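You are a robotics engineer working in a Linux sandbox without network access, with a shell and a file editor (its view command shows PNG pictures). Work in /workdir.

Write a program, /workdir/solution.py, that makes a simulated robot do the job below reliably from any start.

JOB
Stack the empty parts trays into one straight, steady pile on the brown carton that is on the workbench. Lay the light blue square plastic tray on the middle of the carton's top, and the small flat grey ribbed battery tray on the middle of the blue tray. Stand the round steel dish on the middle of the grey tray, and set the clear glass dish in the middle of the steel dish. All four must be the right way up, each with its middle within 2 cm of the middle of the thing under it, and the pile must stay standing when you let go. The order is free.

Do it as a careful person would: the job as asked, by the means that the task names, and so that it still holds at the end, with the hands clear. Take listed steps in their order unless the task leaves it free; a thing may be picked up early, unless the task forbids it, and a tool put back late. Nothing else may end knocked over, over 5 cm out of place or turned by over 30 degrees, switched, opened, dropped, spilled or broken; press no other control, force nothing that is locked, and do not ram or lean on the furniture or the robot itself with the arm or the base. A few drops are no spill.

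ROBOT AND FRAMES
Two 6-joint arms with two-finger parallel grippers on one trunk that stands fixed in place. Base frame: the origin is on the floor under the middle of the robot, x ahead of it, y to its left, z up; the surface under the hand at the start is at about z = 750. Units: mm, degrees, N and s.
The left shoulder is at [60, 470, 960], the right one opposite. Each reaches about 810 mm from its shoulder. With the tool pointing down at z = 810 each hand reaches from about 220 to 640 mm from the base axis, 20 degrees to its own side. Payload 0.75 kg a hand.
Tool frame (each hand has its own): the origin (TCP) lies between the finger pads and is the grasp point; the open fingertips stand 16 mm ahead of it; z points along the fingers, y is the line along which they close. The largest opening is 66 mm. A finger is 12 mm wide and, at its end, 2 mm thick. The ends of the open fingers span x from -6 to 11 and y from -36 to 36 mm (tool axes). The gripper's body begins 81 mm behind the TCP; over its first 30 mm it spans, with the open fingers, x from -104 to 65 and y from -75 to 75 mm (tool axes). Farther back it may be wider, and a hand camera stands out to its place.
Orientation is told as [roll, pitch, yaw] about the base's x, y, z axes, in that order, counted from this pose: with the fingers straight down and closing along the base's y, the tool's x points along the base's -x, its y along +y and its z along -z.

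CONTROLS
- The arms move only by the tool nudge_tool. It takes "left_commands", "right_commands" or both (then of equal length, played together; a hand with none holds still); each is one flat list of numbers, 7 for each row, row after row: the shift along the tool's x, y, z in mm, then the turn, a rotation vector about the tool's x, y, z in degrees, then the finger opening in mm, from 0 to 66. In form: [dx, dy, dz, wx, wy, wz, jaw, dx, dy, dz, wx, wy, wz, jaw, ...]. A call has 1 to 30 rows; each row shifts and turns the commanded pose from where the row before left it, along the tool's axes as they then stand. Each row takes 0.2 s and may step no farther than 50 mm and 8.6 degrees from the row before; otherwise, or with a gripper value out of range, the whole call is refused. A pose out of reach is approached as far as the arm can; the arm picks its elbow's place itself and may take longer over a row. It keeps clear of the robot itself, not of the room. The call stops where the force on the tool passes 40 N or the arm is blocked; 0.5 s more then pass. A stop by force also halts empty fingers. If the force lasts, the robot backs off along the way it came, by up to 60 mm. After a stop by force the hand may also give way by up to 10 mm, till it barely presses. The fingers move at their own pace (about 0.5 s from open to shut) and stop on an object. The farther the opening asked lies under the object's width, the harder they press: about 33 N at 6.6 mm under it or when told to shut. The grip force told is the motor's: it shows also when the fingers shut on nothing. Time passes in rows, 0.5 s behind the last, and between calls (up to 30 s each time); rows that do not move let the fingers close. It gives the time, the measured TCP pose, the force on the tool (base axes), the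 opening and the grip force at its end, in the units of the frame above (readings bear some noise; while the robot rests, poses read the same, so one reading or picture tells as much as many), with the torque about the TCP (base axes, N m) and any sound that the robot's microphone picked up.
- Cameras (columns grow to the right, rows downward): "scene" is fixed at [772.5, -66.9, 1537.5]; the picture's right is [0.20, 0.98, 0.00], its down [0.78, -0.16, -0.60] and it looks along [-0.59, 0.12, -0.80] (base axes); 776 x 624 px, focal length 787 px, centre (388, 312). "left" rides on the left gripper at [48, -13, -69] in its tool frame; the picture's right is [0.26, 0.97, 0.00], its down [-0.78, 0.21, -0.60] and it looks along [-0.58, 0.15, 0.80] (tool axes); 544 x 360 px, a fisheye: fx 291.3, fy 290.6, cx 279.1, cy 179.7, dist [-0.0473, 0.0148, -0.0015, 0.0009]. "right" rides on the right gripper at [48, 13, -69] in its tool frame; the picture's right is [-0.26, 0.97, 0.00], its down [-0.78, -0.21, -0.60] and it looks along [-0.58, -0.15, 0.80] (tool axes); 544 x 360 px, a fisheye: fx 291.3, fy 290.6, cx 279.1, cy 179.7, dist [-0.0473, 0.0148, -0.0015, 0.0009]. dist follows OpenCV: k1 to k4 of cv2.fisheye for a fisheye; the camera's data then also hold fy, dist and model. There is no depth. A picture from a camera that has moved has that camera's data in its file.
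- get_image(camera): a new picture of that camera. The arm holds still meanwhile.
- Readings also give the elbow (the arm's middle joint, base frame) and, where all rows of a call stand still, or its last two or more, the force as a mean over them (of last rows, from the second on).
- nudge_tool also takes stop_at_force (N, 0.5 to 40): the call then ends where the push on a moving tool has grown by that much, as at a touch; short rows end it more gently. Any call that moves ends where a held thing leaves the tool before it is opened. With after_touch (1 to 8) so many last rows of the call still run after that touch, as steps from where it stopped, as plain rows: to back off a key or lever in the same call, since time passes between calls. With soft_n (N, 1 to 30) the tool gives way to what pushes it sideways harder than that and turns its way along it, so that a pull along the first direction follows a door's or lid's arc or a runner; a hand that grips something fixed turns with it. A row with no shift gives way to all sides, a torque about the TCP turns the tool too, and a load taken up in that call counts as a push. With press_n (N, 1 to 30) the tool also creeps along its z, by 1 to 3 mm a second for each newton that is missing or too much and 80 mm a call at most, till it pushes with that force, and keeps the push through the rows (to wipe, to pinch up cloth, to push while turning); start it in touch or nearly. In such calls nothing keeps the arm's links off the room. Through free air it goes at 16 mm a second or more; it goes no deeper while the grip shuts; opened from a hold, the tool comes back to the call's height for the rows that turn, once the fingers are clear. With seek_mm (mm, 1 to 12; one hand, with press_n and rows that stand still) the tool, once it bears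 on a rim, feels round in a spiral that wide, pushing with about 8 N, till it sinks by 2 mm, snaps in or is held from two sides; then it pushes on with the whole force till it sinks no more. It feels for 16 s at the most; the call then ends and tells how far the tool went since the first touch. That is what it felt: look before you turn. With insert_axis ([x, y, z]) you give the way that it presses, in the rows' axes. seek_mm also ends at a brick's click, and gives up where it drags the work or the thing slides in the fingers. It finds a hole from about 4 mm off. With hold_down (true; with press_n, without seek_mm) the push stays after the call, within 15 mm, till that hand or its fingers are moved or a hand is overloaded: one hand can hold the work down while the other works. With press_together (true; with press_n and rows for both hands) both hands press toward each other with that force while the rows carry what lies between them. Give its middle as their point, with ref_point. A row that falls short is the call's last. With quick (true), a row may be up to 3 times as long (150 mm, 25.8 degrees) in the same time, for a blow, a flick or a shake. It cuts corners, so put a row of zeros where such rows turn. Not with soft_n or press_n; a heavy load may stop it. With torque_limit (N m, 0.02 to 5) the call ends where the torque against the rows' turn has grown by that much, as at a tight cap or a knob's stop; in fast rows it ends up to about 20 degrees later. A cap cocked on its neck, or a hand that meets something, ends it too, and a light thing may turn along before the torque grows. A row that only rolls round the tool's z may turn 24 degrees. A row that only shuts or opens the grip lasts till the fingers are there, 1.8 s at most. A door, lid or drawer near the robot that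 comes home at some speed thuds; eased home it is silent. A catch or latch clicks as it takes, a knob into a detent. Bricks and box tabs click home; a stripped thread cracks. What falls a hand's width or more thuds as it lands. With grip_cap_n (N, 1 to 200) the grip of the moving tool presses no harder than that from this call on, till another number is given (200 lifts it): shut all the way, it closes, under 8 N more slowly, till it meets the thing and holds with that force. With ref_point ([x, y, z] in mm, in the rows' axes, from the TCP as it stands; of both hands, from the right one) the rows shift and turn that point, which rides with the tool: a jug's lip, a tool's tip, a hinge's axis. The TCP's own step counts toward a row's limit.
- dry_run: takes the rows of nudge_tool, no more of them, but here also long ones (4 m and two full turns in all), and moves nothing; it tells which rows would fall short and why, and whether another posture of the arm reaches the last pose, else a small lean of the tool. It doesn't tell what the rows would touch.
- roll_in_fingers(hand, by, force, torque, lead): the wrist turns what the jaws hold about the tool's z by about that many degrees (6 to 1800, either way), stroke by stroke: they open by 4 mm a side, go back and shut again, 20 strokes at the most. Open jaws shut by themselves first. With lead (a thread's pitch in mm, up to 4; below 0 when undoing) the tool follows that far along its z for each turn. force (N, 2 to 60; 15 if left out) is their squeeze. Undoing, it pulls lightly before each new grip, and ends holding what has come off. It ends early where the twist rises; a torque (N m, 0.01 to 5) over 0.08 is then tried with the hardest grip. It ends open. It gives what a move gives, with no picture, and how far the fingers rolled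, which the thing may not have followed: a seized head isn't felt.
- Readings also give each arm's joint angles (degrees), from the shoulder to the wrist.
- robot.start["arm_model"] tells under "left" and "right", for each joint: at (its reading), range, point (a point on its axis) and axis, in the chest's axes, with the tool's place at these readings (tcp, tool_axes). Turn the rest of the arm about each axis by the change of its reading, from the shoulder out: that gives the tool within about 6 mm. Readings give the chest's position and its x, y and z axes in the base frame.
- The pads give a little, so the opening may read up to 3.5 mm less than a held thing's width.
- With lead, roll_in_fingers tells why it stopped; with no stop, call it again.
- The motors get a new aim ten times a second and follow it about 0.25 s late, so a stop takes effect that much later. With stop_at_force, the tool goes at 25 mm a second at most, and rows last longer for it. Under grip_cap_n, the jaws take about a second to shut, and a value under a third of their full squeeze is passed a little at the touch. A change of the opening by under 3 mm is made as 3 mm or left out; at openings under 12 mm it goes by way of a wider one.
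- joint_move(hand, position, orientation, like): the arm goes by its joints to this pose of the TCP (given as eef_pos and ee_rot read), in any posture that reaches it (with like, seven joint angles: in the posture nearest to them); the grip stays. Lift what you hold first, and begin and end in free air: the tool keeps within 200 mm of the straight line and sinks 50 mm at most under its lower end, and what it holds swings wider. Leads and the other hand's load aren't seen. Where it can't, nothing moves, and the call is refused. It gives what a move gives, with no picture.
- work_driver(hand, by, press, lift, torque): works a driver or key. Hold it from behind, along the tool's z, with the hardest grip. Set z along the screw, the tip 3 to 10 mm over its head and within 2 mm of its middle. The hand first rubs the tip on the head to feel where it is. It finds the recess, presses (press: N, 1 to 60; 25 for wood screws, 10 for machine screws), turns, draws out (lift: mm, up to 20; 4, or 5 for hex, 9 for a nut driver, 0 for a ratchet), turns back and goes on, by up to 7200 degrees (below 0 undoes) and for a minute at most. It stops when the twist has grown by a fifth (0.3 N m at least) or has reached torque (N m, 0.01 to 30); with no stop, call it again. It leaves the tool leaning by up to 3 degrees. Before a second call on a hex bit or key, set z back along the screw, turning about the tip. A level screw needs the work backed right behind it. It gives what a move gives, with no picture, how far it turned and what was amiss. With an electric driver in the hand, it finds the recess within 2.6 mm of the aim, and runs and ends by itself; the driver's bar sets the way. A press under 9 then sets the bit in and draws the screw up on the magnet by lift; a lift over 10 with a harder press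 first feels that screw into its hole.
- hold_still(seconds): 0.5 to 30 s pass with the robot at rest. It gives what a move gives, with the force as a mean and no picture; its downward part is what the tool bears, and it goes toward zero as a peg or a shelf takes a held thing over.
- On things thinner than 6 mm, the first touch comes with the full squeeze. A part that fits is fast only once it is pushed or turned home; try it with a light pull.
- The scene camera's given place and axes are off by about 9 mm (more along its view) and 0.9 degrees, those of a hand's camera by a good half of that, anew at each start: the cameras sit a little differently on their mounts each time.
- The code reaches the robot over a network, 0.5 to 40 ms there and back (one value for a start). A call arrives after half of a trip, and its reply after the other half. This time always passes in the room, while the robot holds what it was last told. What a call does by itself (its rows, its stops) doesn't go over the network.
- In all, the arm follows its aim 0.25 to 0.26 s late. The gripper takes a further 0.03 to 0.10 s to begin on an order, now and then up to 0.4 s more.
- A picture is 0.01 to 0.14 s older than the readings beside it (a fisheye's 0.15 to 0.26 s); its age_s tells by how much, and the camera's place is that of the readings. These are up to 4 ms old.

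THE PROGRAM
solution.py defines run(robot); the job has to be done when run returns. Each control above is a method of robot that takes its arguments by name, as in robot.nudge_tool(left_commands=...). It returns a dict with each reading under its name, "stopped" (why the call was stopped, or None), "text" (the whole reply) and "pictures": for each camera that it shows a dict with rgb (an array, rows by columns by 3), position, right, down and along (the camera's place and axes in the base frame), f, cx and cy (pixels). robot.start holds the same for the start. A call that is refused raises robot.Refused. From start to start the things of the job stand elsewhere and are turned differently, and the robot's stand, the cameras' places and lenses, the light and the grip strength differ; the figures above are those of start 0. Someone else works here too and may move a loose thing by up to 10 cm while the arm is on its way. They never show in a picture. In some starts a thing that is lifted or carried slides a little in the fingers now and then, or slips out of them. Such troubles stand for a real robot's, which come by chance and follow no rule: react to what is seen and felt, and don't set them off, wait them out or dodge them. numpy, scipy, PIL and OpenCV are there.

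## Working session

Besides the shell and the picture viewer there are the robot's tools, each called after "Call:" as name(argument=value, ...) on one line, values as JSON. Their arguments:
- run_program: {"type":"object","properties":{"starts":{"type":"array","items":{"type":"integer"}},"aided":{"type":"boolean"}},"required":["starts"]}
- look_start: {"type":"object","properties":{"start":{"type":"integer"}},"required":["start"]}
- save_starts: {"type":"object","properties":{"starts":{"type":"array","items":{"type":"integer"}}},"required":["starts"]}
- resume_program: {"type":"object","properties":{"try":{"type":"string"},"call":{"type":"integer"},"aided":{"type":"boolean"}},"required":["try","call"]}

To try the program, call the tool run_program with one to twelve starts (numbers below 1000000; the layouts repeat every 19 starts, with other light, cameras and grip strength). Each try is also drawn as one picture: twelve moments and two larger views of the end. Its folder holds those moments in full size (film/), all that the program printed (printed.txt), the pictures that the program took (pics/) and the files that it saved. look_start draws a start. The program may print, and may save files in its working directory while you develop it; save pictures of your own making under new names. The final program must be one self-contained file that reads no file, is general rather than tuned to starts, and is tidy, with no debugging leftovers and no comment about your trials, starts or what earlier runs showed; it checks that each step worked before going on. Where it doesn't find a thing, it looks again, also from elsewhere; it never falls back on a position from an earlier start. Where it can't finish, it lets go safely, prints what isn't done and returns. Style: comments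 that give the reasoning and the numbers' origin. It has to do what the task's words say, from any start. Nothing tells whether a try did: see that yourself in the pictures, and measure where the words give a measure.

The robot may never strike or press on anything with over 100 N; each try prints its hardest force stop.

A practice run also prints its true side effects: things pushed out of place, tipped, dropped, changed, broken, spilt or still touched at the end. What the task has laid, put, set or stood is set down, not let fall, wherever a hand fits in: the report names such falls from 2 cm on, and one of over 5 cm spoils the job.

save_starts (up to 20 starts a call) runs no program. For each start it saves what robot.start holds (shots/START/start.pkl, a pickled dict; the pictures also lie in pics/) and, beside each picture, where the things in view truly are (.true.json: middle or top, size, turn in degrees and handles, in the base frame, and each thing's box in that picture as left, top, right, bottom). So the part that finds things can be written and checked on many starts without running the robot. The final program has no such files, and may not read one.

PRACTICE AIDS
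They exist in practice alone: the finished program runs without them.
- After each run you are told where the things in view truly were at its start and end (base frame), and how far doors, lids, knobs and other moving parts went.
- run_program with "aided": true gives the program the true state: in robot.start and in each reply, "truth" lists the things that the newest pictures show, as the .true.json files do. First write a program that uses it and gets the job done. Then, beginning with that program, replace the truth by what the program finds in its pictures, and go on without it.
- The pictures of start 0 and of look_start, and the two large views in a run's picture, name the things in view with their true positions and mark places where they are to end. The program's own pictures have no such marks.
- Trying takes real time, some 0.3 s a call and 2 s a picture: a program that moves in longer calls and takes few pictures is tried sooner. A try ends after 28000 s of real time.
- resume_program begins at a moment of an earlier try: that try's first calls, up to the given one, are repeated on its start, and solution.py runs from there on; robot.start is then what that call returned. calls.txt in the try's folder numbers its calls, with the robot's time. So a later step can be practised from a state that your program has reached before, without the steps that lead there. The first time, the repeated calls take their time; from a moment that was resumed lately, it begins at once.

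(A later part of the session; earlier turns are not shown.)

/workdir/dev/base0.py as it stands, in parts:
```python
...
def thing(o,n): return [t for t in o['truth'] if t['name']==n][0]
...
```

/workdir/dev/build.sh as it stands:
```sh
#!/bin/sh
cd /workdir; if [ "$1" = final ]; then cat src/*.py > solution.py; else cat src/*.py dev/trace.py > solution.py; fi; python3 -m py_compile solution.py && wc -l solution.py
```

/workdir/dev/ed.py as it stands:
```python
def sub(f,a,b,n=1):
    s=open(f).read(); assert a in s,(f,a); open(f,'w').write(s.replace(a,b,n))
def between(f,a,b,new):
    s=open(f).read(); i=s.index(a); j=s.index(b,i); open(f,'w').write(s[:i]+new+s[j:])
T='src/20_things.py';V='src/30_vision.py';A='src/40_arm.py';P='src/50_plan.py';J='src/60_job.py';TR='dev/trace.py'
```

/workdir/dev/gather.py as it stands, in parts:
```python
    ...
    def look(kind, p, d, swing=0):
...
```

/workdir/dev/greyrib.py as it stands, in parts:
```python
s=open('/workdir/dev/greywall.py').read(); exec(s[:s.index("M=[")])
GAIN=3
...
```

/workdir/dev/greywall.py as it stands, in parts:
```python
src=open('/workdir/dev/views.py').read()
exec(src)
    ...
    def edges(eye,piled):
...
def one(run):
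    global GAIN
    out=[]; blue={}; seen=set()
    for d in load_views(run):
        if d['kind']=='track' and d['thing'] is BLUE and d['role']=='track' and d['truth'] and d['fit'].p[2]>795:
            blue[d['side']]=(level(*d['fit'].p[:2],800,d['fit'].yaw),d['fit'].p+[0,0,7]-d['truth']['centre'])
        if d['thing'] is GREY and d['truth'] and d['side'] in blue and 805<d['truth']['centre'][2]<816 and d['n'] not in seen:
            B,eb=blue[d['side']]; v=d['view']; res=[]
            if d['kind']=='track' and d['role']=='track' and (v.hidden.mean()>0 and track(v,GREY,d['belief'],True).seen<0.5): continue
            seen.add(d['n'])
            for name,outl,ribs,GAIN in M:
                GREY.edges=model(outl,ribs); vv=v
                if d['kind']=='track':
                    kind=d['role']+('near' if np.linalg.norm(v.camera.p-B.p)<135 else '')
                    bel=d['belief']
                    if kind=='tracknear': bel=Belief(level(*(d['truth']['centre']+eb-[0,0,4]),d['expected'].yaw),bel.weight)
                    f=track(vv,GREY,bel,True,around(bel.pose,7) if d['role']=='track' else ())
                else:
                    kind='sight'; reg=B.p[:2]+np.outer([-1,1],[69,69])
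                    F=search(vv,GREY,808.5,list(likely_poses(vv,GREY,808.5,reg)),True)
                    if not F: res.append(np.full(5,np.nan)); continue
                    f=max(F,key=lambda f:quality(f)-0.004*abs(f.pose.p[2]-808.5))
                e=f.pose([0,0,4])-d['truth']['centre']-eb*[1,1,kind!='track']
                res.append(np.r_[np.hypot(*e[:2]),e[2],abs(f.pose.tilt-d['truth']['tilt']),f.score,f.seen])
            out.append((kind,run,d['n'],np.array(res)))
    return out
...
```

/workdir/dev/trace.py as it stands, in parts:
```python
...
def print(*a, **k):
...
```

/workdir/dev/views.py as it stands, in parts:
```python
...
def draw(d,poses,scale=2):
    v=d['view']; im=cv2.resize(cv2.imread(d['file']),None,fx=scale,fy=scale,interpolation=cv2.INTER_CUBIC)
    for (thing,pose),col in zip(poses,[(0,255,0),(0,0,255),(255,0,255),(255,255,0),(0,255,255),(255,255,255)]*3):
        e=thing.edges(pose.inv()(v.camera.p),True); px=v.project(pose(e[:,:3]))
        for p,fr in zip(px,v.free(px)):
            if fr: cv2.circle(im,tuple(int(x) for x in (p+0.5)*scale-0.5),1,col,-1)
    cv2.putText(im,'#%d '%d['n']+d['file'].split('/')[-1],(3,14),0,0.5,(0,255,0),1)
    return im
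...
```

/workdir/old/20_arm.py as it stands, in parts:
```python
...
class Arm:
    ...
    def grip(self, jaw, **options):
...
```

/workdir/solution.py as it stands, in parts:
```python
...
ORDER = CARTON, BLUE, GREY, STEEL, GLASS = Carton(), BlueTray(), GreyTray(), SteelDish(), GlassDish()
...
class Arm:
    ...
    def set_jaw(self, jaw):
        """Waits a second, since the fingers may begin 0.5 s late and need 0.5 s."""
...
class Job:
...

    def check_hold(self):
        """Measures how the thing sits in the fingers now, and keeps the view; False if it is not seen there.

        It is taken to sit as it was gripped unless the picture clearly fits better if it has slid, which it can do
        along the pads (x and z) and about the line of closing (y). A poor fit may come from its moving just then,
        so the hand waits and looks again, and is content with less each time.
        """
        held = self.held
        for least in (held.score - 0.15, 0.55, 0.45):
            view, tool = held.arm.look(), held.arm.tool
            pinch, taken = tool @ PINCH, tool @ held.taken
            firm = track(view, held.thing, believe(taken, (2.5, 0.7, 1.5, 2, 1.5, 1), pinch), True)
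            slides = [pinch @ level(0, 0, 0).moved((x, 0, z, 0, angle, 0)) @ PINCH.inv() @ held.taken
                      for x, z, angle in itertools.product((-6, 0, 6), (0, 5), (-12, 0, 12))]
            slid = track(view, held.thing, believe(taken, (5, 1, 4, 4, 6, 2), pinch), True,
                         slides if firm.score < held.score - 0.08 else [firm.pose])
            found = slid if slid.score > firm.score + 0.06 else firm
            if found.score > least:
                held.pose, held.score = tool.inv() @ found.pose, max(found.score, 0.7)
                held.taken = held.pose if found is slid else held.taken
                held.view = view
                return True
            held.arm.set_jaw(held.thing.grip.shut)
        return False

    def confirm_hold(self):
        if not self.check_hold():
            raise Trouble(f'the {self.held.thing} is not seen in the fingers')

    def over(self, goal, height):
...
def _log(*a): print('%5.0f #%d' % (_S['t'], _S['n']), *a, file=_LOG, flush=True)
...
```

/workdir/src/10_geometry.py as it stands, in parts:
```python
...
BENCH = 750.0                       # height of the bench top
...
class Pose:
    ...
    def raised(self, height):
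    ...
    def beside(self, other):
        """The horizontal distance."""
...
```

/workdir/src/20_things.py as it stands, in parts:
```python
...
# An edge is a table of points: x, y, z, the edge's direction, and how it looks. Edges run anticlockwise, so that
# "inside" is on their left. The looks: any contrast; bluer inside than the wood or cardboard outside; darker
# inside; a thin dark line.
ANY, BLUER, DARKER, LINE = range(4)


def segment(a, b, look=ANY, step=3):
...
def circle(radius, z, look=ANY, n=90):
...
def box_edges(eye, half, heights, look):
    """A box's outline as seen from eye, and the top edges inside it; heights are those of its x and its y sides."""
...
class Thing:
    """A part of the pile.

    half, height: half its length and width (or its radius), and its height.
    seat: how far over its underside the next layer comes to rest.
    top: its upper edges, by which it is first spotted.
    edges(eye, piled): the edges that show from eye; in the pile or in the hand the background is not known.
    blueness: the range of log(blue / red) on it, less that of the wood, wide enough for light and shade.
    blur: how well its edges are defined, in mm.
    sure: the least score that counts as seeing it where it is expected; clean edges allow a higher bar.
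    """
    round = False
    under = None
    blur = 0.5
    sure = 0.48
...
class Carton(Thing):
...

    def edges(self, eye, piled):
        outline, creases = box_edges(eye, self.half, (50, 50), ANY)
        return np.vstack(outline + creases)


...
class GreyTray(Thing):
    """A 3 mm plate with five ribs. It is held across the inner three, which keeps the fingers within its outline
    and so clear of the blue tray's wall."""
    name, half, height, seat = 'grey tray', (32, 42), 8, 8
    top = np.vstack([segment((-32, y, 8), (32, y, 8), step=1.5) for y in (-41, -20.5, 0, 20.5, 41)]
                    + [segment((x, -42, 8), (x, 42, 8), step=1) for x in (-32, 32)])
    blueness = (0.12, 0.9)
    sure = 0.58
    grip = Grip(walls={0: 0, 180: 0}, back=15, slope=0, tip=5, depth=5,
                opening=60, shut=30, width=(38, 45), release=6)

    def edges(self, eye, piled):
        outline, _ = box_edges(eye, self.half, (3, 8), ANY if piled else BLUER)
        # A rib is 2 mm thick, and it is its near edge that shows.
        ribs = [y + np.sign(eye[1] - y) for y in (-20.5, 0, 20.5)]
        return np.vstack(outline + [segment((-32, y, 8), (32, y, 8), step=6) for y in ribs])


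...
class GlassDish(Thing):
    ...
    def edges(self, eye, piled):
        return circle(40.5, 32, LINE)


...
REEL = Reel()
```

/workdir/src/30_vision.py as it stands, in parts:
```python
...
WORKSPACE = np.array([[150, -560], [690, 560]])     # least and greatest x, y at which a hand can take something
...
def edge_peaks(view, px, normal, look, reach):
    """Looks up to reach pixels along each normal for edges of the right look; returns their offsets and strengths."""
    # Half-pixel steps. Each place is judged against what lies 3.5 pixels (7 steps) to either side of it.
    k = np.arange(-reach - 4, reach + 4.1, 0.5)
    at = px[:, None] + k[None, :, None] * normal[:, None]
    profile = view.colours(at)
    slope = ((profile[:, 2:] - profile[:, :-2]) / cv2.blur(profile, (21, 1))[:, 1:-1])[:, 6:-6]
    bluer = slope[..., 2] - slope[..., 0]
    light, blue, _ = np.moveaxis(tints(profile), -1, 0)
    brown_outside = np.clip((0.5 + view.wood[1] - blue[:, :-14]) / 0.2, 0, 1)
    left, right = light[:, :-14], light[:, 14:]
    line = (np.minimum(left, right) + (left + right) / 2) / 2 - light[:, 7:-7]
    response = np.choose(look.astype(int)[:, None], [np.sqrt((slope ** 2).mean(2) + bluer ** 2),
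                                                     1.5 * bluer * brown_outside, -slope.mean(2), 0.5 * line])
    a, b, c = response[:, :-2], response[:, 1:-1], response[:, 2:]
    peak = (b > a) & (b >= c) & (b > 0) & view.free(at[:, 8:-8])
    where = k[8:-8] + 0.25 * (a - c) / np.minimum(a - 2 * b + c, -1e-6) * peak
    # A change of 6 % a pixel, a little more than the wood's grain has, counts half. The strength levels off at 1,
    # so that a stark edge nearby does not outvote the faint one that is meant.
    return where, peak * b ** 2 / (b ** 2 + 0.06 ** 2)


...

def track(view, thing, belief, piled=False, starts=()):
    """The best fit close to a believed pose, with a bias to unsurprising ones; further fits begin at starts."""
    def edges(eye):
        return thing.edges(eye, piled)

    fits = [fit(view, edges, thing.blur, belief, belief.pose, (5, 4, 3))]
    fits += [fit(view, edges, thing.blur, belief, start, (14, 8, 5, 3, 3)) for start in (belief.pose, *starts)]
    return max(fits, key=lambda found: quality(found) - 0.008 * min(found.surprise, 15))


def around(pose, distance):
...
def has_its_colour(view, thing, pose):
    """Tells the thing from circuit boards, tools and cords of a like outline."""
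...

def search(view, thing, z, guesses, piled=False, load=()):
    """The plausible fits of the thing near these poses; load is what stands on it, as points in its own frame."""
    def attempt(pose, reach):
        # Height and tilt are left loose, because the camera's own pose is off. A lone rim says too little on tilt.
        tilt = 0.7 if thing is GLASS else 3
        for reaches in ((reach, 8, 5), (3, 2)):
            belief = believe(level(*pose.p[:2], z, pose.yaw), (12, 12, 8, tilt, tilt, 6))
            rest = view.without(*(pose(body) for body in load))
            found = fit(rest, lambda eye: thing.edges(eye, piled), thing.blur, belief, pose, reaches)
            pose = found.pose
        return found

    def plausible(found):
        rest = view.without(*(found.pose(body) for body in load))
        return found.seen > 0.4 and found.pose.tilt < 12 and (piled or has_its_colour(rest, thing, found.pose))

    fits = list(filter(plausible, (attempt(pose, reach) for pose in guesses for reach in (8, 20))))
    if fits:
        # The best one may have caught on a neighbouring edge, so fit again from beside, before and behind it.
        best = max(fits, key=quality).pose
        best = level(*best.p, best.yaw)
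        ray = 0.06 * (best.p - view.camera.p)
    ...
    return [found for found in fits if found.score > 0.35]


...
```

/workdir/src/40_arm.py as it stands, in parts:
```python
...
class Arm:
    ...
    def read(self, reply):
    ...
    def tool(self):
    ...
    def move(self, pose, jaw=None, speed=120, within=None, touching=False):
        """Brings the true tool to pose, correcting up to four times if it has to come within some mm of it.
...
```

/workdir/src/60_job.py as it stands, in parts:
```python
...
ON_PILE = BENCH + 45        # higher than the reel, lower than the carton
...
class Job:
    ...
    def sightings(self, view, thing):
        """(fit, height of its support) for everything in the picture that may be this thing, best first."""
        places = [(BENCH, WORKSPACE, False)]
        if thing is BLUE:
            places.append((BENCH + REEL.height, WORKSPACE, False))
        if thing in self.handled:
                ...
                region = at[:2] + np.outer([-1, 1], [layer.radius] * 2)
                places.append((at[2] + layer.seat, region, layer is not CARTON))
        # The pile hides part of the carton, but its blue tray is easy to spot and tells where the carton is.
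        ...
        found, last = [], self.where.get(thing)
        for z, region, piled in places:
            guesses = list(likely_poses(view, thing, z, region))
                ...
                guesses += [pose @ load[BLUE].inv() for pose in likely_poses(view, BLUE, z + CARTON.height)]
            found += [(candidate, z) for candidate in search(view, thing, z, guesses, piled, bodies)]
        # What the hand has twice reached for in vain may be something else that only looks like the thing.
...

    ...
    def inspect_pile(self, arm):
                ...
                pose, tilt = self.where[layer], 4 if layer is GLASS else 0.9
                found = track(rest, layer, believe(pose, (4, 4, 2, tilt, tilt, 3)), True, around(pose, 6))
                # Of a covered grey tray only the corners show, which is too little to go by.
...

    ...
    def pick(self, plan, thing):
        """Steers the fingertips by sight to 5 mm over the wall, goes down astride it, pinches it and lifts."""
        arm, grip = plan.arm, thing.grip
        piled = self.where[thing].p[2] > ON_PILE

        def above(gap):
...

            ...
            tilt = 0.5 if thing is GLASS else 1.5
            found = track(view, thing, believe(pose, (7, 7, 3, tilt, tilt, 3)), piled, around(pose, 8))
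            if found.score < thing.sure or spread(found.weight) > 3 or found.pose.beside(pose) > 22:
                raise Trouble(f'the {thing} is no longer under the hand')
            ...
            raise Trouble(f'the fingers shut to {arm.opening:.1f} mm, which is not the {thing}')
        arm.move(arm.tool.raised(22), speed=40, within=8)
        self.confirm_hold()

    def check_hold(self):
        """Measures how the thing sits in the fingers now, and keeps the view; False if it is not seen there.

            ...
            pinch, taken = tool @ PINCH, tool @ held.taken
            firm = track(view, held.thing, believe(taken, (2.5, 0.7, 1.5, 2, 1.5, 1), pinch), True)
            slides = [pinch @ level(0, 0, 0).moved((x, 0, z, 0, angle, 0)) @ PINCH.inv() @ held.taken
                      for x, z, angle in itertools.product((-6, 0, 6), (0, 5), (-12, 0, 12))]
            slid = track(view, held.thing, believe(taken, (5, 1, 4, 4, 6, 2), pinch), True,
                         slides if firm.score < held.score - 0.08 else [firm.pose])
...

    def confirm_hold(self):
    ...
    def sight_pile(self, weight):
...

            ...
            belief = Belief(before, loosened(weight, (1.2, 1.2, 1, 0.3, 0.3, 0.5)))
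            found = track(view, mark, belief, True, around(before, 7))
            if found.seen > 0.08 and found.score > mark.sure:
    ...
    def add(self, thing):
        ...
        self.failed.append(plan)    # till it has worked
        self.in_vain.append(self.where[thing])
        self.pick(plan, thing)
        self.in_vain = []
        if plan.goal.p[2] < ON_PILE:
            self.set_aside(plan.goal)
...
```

```bash
cd /workdir && cat > /tmp/e.py <<'E'
exec(open('dev/ed.py').read())
sub(T,'''# "inside" is on their left. The looks: any contrast; bluer inside than the wood or cardboard outside; darker
# inside; a thin dark line.
ANY, BLUER, DARKER, LINE = range(4)
''','''# "inside" is on their left. The looks: any contrast; bluer inside than the wood or cardboard outside; less blue
# inside; darker inside; a thin dark line; a thin light line.
ANY, BLUER, GREYER, DARKER, DARK_LINE, LIGHT_LINE = range(6)
# The ground against which a thing is seen. Cardboard counts as wood; behind a held thing there may be anything.
WOOD, PILE, UNKNOWN = range(3)
''')
sub(T,"edges(eye, piled): the edges that show from eye; in the pile or in the hand the background is not known.","edges(eye, ground): the edges that show from eye against that ground.")
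sub(T,"def edges(self, eye, piled):","def edges(self, eye, ground):",9)
sub(T,'''        outline, _ = box_edges(eye, self.half, (3, 8), ANY if piled else BLUER)
        # A rib''','''        outline, _ = box_edges(eye, self.half, (3, 8), {WOOD: BLUER, PILE: GREYER, UNKNOWN: ANY}[ground])
        if ground == PILE:
            # The blue tray's walls and shadows run alongside, so only colour and the ribs' lit tops are to go by.
            ribs = [segment((-32, y, 8), (32, y, 8), LIGHT_LINE, 6) for y in self.ribs]
            return np.vstack(outline + ribs)
        # A rib''')
sub(T,"for y in (-20.5, 0, 20.5)]","for y in self.ribs[1:-1]]")
sub(T,"    top = np.vstack([segment((-32, y, 8), (32, y, 8), step=1.5) for y in (-41, -20.5, 0, 20.5, 41)]","    ribs = -41, -20.5, 0, 20.5, 41\n    top = np.vstack([segment((-32, y, 8), (32, y, 8), step=1.5) for y in ribs]")
sub(T,"ANY if piled else BLUER","BLUER if ground == WOOD else ANY")
sub(T,"circle(40.5, 32, LINE)","circle(40.5, 32, DARK_LINE)")
between(V,"    line = (np.minimum(left","    a, b, c = response",'''    ridge, lopsided = light[:, 7:-7] - (left + right) / 2, np.abs(left - right) / 4
    # The factors make a plain edge of each look about equally strong.
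    response = np.choose(look.astype(int)[:, None], [
        np.sqrt((slope ** 2).mean(2) + bluer ** 2), 1.5 * bluer * brown_outside, -3 * bluer, -slope.mean(2),
        0.5 * (-ridge - lopsided), ridge - lopsided])
''')
sub(V,"def track(view, thing, belief, piled=False, starts=()):","def track(view, thing, belief, ground, starts):")
sub(V,"return thing.edges(eye, piled)","return thing.edges(eye, ground)")
sub(V,"def search(view, thing, z, guesses, piled=False, load=()):","def search(view, thing, z, guesses, ground=WOOD, load=()):")
sub(V,"thing.edges(eye, piled), thing.blur","thing.edges(eye, ground), thing.blur")
sub(V,"        return found.seen > 0.4 and found.pose.tilt < 12 and (piled or has_its_colour(rest, thing, found.pose))",
"        return (found.seen > 0.4 and found.pose.tilt < 12\n                and (ground == PILE or has_its_colour(rest, thing, found.pose)))")
sub(J,"places = [(BENCH, WORKSPACE, False)]","places = [(BENCH, WORKSPACE, WOOD)]")
sub(J,"(BENCH + REEL.height, WORKSPACE, False)","(BENCH + REEL.height, WORKSPACE, WOOD)")
sub(J,"region, layer is not CARTON))","region, WOOD if layer is CARTON else PILE))")
sub(J,"for z, region, piled in places:","for z, region, ground in places:")
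sub(J,"guesses, piled, bodies)","guesses, ground, bodies)")
sub(J,"tilt, tilt, 3)), True, around(pose, 6))","tilt, tilt, 3)), PILE, around(pose, 6))")
sub(J,"        piled = self.where[thing].p[2] > ON_PILE\n","""        ground = PILE if self.where[thing].p[2] > ON_PILE else WOOD
        # If a try at this very place has failed before, the thing has not been moved; it only shows poorly here.
        least = Thing.sure if any(self.where[thing].beside(place) < 10 for place in self.in_vain) else thing.sure
        self.in_vain.append(self.where[thing])     # till it has worked
""")
sub(J,"piled, around(pose, 8))","ground, around(pose, 8))")
sub(J,"if found.score < thing.sure or spread","if found.score < least or spread")
sub(J,"""        arm.move(arm.tool.raised(22), speed=40, within=8)
        self.confirm_hold()
""","""        arm.move(arm.tool.raised(22), speed=40, within=8)
        self.confirm_hold()
        self.in_vain = []
""")
sub(J,"""        self.in_vain.append(self.where[thing])
        self.pick(plan, thing)
        self.in_vain = []
""","""        self.pick(plan, thing)
""")
sub(J,"(2.5, 0.7, 1.5, 2, 1.5, 1), pinch), True)","(2.5, 0.7, 1.5, 2, 1.5, 1), pinch), UNKNOWN, [])")
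sub(J,"(5, 1, 4, 4, 6, 2), pinch), True,","(5, 1, 4, 4, 6, 2), pinch), UNKNOWN,")
sub(J,"belief, True, around(before, 7))","belief, PILE, around(before, 7))")
E
python3 /tmp/e.py; grep -n "piled\|LINE" src/*.py | cut -c1-150; sed -i 's/e=thing.edges(pose.inv()(v.camera.p),True)/e=thing.edges(pose.inv()(v.camera.p),UNKNOWN)/' dev/views.py
cat > /tmp/a.py <<'E'
s=open('/workdir/dev/greywall.py').read()
exec(open('/workdir/dev/views.py').read()); import os
from multiprocessing import Pool
GAIN=0; M=[('new',0,0,0)]; model=lambda a,b: (lambda eye,g: GreyTray.edges(GREY,eye,PILE))
exec(s[s.index('runs=['):])
E
python3 /tmp/a.py 025,030,031,032
```

```text
src/20_things.py:7:ANY, BLUER, GREYER, DARKER, DARK_LINE, LIGHT_LINE = range(6)
src/20_things.py:137:            ribs = [segment((-32, y, 8), (32, y, 8), LIGHT_LINE, 6) for y in self.ribs]
src/20_things.py:166:        return circle(40.5, 32, DARK_LINE)
src/30_vision.py:41:        return cv2.remap(self.rgb, px[..., 0], px[..., 1], cv2.INTER_LINEAR, borderMode=cv2.BORDER_REPLICATE)multiprocessing.pool.RemoteTraceback: 
"""
Traceback (most recent call last):
  File "<string>", line 10, in one
TypeError: track() missing 1 required positional argument: 'starts'
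"""

The above exception was the direct cause of the following exception:

Traceback (most recent call last):
  File "/tmp/a.py", line 5, in <module>
    exec(s[s.index('runs=['):])
    ~~~~^^^^^^^^^^^^^^^^^^^^^^^
  File "<string>", line 28, in <module>
TypeError: track() missing 1 required positional argument: 'starts'
```

```bash
cd /workdir && sed -i "s/track(v,GREY,d\['belief'\],True).seen/track(v,GREY,d['belief'],True,()).seen/" dev/greywall.py && python3 /tmp/a.py 025,030,031,032 && python3 - <<'E'
import pickle,numpy as np
np.set_printoptions(precision=2,suppress=True)
for o in pickle.load(open('/tmp/O.pkl','rb')):
    r=o[3][0]
    if o[0]=='track' and (abs(r[1])>4.5 or r[2]>3 or r[3]<0.58): print(o[1],o[2],r)
E
```

```text
holdnear 33
  new     xy 2.2/4.2 z mean 0.1 sd 1.1 max 2.4 tilt 0.8/2.1 score 0.70 min 0.55 nan 0
sight 11
  new     xy 2.2/3.4 z mean -2.2 sd 1.5 max 3.7 tilt 1.2/1.5 score 0.72 min 0.68 nan 0
track 58
  new     xy 2.4/5.4 z mean -0.6 sd 2.2 max 7.8 tilt 0.9/3.9 score 0.69 min 0.55 nan 0
tracknear 8
  new     xy 3.0/6.2 z mean 1.6 sd 0.8 max 2.5 tilt 1.1/1.6 score 0.70 min 0.68 nan 0
025_start118 95 [ 5.38 -2.57  0.39  0.57  1.  ]
032_start208 118 [ 4.3  -4.25  0.53  0.55  1.  ]
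032_start208 200 [2.54 7.81 0.74 0.64 0.89]
032_start208 219 [2.53 2.36 3.14 0.66 0.9 ]
032_start208 241 [ 4.24 -2.59  0.39  0.55  1.  ]
032_start220 112 [1.1  2.41 3.92 0.66 0.79]
032_start220 122 [1.55 2.44 3.79 0.65 0.8 ]
032_start220 169 [1.65 0.37 0.94 0.58 1.  ]
```

```bash
cd /workdir && cat > /tmp/e.py <<'E'
exec(open('dev/ed.py').read())
sub(J,"    def check_hold(self):","    def check_hold(self, ground=UNKNOWN):")
sub(J,"(2.5, 0.7, 1.5, 2, 1.5, 1), pinch), UNKNOWN, [])","(2.5, 0.7, 1.5, 2, 1.5, 1), pinch), ground, [])")
sub(J,"(5, 1, 4, 4, 6, 2), pinch), UNKNOWN,","(5, 1, 4, 4, 6, 2), pinch), ground,")
sub(J,"""                break
        self.check_hold()
""","""                break
        self.check_hold(PILE if goal.p[2] > ON_PILE else UNKNOWN)
""")
sub(TR,"def track(view, thing, belief, piled=False, starts=()):","def track(view, thing, belief, piled, starts):")
E
python3 /tmp/e.py; cat > dev/inject_c.py <<'E'

# ---- development: a first "does not sit well" for each layer ----
_sw = Job.sits_well
def _sits(self, thing, found):
    if self.tries[thing] == 1: return False
    return _sw(self, thing, found)
Job.sits_well = _sits
E
cat > dev/inject_d.py <<'E'

# ---- development: each thing leaves the fingers once, unannounced, at one of the first looks over the pile ----
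_rng = np.random.default_rng(int(time.time())); _when = {t: int(_rng.integers(0, 3)) for t in ORDER}; _sp = Job.sight_pile
def _drop(self, weight):
    thing, arm = self.held.thing, self.held.arm
    _when[thing] -= 1
    if _when[thing] == -1:
        _log('PRINT INJECT drop', thing, (arm.tool @ self.held.pose).p - self.where[thing.under].p)
        arm.set_jaw(66); 
        if thing is not GREY: arm.move(arm.tool.raised(15))
        arm.set_jaw(thing.grip.shut)
    return _sp(self, weight)
Job.sight_pile = _drop
E
sh dev/build.sh && cat dev/inject_c.py >> solution.py
```

```text
1493 solution.py
```

Call:
run_program(starts=[208,220,210], aided=true)

```text
start 208: the program ran to its end; ended at 425 s after 298 calls; force stops 0; side effects: none; picture: runs/033_start208/film.png
truly, at the start (base frame, mm): board holder middle [500.0, 320.0, 797.0], turned 180.0 degrees; sensor board carton middle [444.0, 76.0, 775.0], turned 89.0 degrees; battery tray middle [412.0, -94.0, 754.0], turned 180.0 degrees; steel parts dish middle [448.0, -278.0, 763.0], turned -87.0 degrees; glass dish middle [374.0, 256.0, 766.0], turned -60.0 degrees; wire reel middle [500.0, 320.0, 770.0], turned 180.0 degrees; solder wire dispenser middle [586.0, -78.0, 758.0], turned 2.0 degrees; sensor board middle [670.0, -80.0, 756.0], turned -96.0 degrees; controller board middle [670.0, 50.0, 758.0], turned -83.0 degrees
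truly, at the end (base frame, mm): board holder middle [443.0, 74.0, 807.0], turned -180.0 degrees; sensor board carton middle [444.0, 76.0, 775.0], turned 89.0 degrees; battery tray middle [438.0, 82.0, 813.0], turned -89.0 degrees; steel parts dish middle [443.0, 82.0, 830.0], turned 22.0 degrees; glass dish middle [443.0, 82.0, 848.0], turned -111.0 degrees; wire reel middle [500.0, 320.0, 770.0], turned 180.0 degrees; red test probe middle [381.0, -830.0, 756.0], turned -87.0 degrees; black test probe middle [410.0, -817.0, 756.0], turned -85.0 degrees; leather desk pad middle [474.0, -688.0, 751.0], turned -179.0 degrees; blue hook-up wire middle [463.0, -834.0, 777.0]; red hook-up wire middle [467.0, -837.0, 780.0]; black hook-up wire middle [469.0, -837.0, 777.0]; orange hook-up wire middle [475.0, -839.0, 774.0]; debug adapter middle [516.0, -763.0, 766.0], turned -180.0 degrees; teal hook-up wire middle [478.0, -840.0, 771.0]; ribbon cable middle [514.0, -787.0, 766.0], turned to -0.0 degrees (shut 0.0, open 80.0)
truly, parts that move: ribbon cable turns from 0 (shut) to 80 (open) degrees: -0 at the start, -0 to -0 on the way, -0 at the end; fume extractor switch turns from -12 (shut) to 12 (open) degrees: -12 at the start, -12 to -12 on the way, -12 at the end; temperature knob turns from 0 (shut) to 240 (open) degrees: 0 at the start, 0 to 0 on the way, 0 at the end; soldering station switch turns from -12 (shut) to 12 (open) degrees: -12 at the start, -12 to -12 on the way, -12 at the end; extractor rotor turns from 0 (shut) to 360 (open) degrees: 0 at the start, 0 to 0 on the way, 0 at the end
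Trouble: the blue tray does not sit well on the carton.
Trouble: the grey tray does not sit well on the blue tray.
Trouble: the steel dish does not sit well on the grey tray.
Trouble: the glass dish does not sit well on the steel dish.

start 220: the program ran to its end; ended at 385 s after 280 calls; force stops 0; side effects: none; picture: runs/033_start220/film.png
truly, at the start (base frame, mm): board holder middle [400.0, 270.0, 797.0], turned 180.0 degrees; sensor board carton middle [297.0, 49.0, 775.0], turned -85.0 degrees; battery tray middle [409.0, -235.0, 754.0], turned 180.0 degrees; steel parts dish middle [305.0, -267.0, 763.0], turned -76.0 degrees; glass dish middle [283.0, 185.0, 766.0], turned -99.0 degrees; wire reel middle [400.0, 270.0, 770.0], turned 180.0 degrees; cross screwdriver middle [590.0, 185.0, 765.0], turned -175.0 degrees; solder wire dispenser middle [486.0, -128.0, 758.0], turned 2.0 degrees; controller board middle [570.0, 0.0, 758.0], turned -83.0 degrees; antistatic brush middle [672.0, 110.0, 756.0], turned -172.0 degrees; sensor board middle [570.0, -130.0, 756.0], turned -96.0 degrees; fume extractor switch middle [703.0, -163.0, 883.0], turned to -12.0 degrees (shut -12.0, open 12.0); soldering iron cord middle [571.0, -338.0, 757.0]; soldering iron middle [677.0, -240.0, 794.0], turned -90.0 degrees; magnifying glass middle [570.0, 500.0, 759.0], turned -160.0 degrees
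truly, at the end (base frame, mm): board holder middle [300.0, 48.0, 807.0], turned -175.0 degrees; sensor board carton middle [297.0, 49.0, 775.0], turned -85.0 degrees; battery tray middle [302.0, 51.0, 813.0], turned -88.0 degrees; steel parts dish middle [305.0, 51.0, 830.0], turned 16.0 degrees; glass dish middle [305.0, 51.0, 848.0], turned -35.0 degrees; wire reel middle [400.0, 270.0, 770.0], turned 180.0 degrees; cartridge fuse middle [495.0, -500.0, 753.0], turned -11.0 degrees; cartridge fuse middle [495.0, -550.0, 753.0], turned -11.0 degrees; soldering iron cord middle [571.0, -338.0, 757.0]; rechargeable battery middle [600.0, -440.0, 757.0], turned 180.0 degrees; solder wire dispenser middle [486.0, -128.0, 758.0], turned 2.0 degrees; usb stick middle [538.0, -591.0, 754.0], turned -110.0 degrees; leather desk pad middle [374.0, -738.0, 751.0], turned -179.0 degrees; rechargeable battery middle [600.0, -600.0, 757.0], turned 180.0 degrees; cross screwdriver middle [590.0, 185.0, 765.0], turned -175.0 degrees; rechargeable battery middle [580.0, -630.0, 757.0], turned 180.0 degrees
truly, parts that move: fume extractor switch turns from -12 (shut) to 12 (open) degrees: -12 at the start, -12 to -12 on the way, -12 at the end; temperature knob turns from 0 (shut) to 240 (open) degrees: 0 at the start, 0 to 0 on the way, 0 at the end; extractor rotor turns from 0 (shut) to 360 (open) degrees: 0 at the start, 0 to 0 on the way, 0 at the end
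Trouble: the blue tray does not sit well on the carton.
Trouble: the grey tray does not sit well on the blue tray.
Trouble: the steel dish does not sit well on the grey tray.
Trouble: the glass dish does not sit well on the steel dish.

start 210: the program ran to its end; ended at 403 s after 286 calls; force stops 0; side effects: none; picture: runs/033_start210/film.png
truly, at the start (base frame, mm): board holder middle [400.0, 320.0, 797.0], turned 180.0 degrees; sensor board carton middle [435.0, 67.0, 775.0], turned 92.0 degrees; battery tray middle [287.0, -80.0, 754.0], turned 180.0 degrees; steel parts dish middle [431.0, -207.0, 763.0], turned 91.0 degrees; glass dish middle [260.0, 85.0, 766.0], turned 139.0 degrees; solder wire dispenser middle [486.0, -78.0, 758.0], turned 2.0 degrees; wire reel middle [400.0, 320.0, 770.0], turned 180.0 degrees; sensor board middle [570.0, -80.0, 756.0], turned -96.0 degrees; controller board middle [570.0, 50.0, 758.0], turned -83.0 degrees; fume extractor switch middle [703.0, -113.0, 883.0], turned to -12.0 degrees (shut -12.0, open 12.0); soldering iron cord middle [571.0, -288.0, 757.0]; soldering iron middle [677.0, -190.0, 794.0], turned -90.0 degrees; cross screwdriver middle [590.0, 235.0, 765.0], turned -175.0 degrees; extractor rotor middle [728.0, -70.0, 815.0], turned to 0.0 degrees (shut 0.0, open 360.0); fume extractor middle [735.0, -70.0, 824.0], turned -90.0 degrees; antistatic brush middle [672.0, 160.0, 756.0], turned -172.0 degrees
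truly, at the end (base frame, mm): board holder middle [436.0, 68.0, 807.0], turned -178.0 degrees; sensor board carton middle [435.0, 67.0, 775.0], turned 92.0 degrees; battery tray middle [432.0, 70.0, 813.0], turned 93.0 degrees; steel parts dish middle [435.0, 69.0, 830.0], turned 163.0 degrees; glass dish middle [435.0, 69.0, 848.0], turned 19.0 degrees; wire reel middle [401.0, 320.0, 770.0], turned 180.0 degrees; cartridge fuse middle [495.0, -450.0, 753.0], turned -11.0 degrees; cartridge fuse middle [495.0, -500.0, 753.0], turned -11.0 degrees; usb stick middle [539.0, -541.0, 754.0], turned -110.0 degrees; soldering iron cord middle [571.0, -288.0, 757.0]; rechargeable battery middle [600.0, -390.0, 757.0], turned 180.0 degrees; leather desk pad middle [374.0, -688.0, 751.0], turned -179.0 degrees; rechargeable battery middle [580.0, -580.0, 757.0], turned 180.0 degrees; rechargeable battery middle [600.0, -550.0, 757.0], turned 180.0 degrees; cross screwdriver middle [590.0, 235.0, 765.0], turned -175.0 degrees; solder wire dispenser middle [486.0, -78.0, 758.0], turned 2.0 degrees
truly, parts that move: fume extractor switch turns from -12 (shut) to 12 (open) degrees: -12 at the start, -12 to -12 on the way, -12 at the end; extractor rotor turns from 0 (shut) to 360 (open) degrees: 0 at the start, 0 to 0 on the way, 0 at the end
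Trouble: the blue tray does not sit well on the carton.
Trouble: the left arm's move ended early (stopped in row 7 (left hand): the held thing left the tool; the commanded pose is now the measured one).
Trouble: the grey tray does not sit well on the blue tray.
Trouble: the steel dish does not sit well on the grey tray.
Trouble: the glass dish does not sit well on the steel dish.
```

```bash
cd /workdir && python3 dev/sum.py 033 | grep -v 'slid from' | cut -c1-150; sh dev/build.sh && cat dev/inject_d.py >> solution.py
```

```text
== 033_start208 425 #298 cpu 84
   #46 blue left 5.3 lean 14 | looks 3 rel [-0.3  0.3] tilt 0.2/0 | tracbl 0.84 holdbl 0.81 tracca 0.79
    #56 PRINT Trouble: the blue tray does not sit well on the carton.
   #79 blue left 5.9 lean 5 | looks 3 rel [-0.4  0. ] tilt 0.1/1 | tracbl 0.85 holdbl 0.70 tracca 0.66
   #108 grey right 4.7 lean 35 | looks 3 rel [1.2 2.7] tilt 0.2/2 | tracgr 0.72 holdgr 0.65 tracbl 0.74
    #119 PRINT Trouble: the grey tray does not sit well on the blue tray.
   #151 grey left 1.3 lean 14 | looks 5 rel [-0.8 -3. ] tilt 0.5/3 | tracgr 0.70 holdgr 0.62 tracbl 0.70
   #163 grey left 1.3 lean 14 | looks 8 rel [ 0.  -2.1] tilt 0.3/2 | tracgr 0.70 holdgr 0.62 tracbl 0.70
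   #193 steel right 2.4 lean 14 | looks 3 rel [1.9 0.3] tilt 0.4/2 | tracst 0.86 holdst 0.19 tracbl 0.72
    #204 PRINT Trouble: the steel dish does not sit well on the grey tray.
   #226 steel left 0.2 lean 5 | looks 3 rel [ 2.1 -0.6] tilt 0.3/1 | tracst 0.78 holdst 0.72 tracbl 0.89
   #255 glass left 0.5 lean 5 | looks 3 rel [ 2.1 -2.5] tilt 0.3/6 | tracgl 0.76 holdgl 0.60 tracbl 0.90 tracst 0.59
    #265 PRINT Trouble: the glass dish does not sit well on the steel dish.
   #288 glass left 0.4 lean 14 | looks 3 rel [ 3.4 -1.6] tilt 0.1/3 | tracgl 0.50 holdgl 0.57 tracbl 0.78 tracst 0.62
   END blue 2 z800.0 t0 grey 9 z809.0 t0 steel 5 z817.5 t0 glass 0 z832.0 t4
== 033_start210 403 #286 cpu 86
   #27 blue left 5.4 lean 5 | looks 3 rel [-0.6 -0.5] tilt 0.2/0 | tracbl 0.78 holdbl 0.57 tracca 0.68
    #37 PRINT Trouble: the blue tray does not sit well on the carton.
    #49 STOPPED stopped in row 7 (left hand): the held thing left the tool; the commanded pose is now the measured one
    #49 PRINT Trouble: the left arm's move ended early (stopped in row 7 (left hand): the held thing left the tool; the commanded pose is now the meas
   #74 blue left 6.6 lean 5 | looks 3 rel [ 0.6 -0.4] tilt 0.0/0 | tracbl 0.86 holdbl 0.70 tracca 0.68
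   #108 grey right 5.8 lean 35 | looks 3 rel [-0.3  4.7] tilt 0.2/1 | tracgr 0.70 holdgr 0.69 tracbl 0.81
    #118 PRINT Trouble: the grey tray does not sit well on the blue tray.
   #142 grey left 0.9 lean 14 | looks 3 rel [-0.3 -0.8] tilt 0.1/1 | tracgr 0.73 holdgr 0.56 tracbl 0.73
   #177 steel right 1.9 lean 14 | looks 3 rel [1.4 0.7] tilt 0.5/1 | tracst 0.84 holdst 0.80 tracbl 0.87
    #187 PRINT Trouble: the steel dish does not sit well on the grey tray.
   #212 steel left 0.2 lean 5 | looks 3 rel [ 1.4 -0.4] tilt 0.5/2 | tracst 0.76 holdst 0.85 tracbl 0.89
   #242 glass left 1.4 lean 5 | looks 3 rel [3.1 0. ] tilt 0.6/2 | tracgl 0.79 holdgl 0.85 tracbl 0.88 tracst 0.51
    #252 PRINT Trouble: the glass dish does not sit well on the steel dish.
   #277 glass left 0.4 lean 14 | looks 3 rel [2.6 0.7] tilt 0.3/2 | tracgl 0.85 holdgl 0.89 tracbl 0.80 tracst 0.54
   END blue 1 z800.0 t0 grey 4 z809.0 t0 steel 3 z817.5 t0 glass 0 z832.0 t1
== 033_start220 385 #280 cpu 82
   #32 blue left 1.7 lean 5 | looks 3 rel [ 0.  -0.5] tilt 0.4/0 | tracbl 0.70 holdbl 0.67 tracca 0.53
    #42 PRINT Trouble: the blue tray does not sit well on the carton.
   #68 blue right 1.4 lean 14 | looks 3 rel [0.1 0.4] tilt 0.1/1 | tracbl 0.81 holdbl 0.79 tracca 0.63
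   #107 grey right 1.0 lean 5 | looks 5 rel [0.7 2.1] tilt 0.7/4 | tracgr 0.73 holdgr 0.58 tracbl 0.71
    #117 PRINT Trouble: the grey tray does not sit well on the blue tray.
   #140 grey left 0.2 lean 5 | looks 3 rel [ 1.2 -0.3] tilt 1.5/1 | tracgr 0.68 holdgr 0.56 tracbl 0.67
   #169 steel right 0.5 lean 5 | looks 3 rel [0.4 0.6] tilt 0.2/1 | tracst 0.79 holdst 0.74 tracbl 0.85
    #179 PRINT Trouble: the steel dish does not sit well on the grey tray.
   #202 steel left 0.2 lean 5 | looks 3 rel [ 2.2 -0.7] tilt 0.1/0 | tracst 0.72 holdst 0.70 tracbl 0.83
   #235 glass left 1.4 lean 5 | looks 4 rel [ 2.6 -2.6] tilt 0.1/3 | tracgl 0.70 holdgl 0.65 tracbl 0.76 tracst 0.50
    #245 PRINT Trouble: the glass dish does not sit well on the steel dish.
   #271 glass left 0.1 lean 5 | looks 4 rel [ 2.9 -2.3] tilt 0.3/3 | tracgl 0.73 holdgl 0.75 tracbl 0.80 tracst 0.59
   END blue 3 z800.0 t0 grey 4 z809.0 t0 steel 3 z817.5 t0 glass 0 z832.0 t3
1493 solution.py
```

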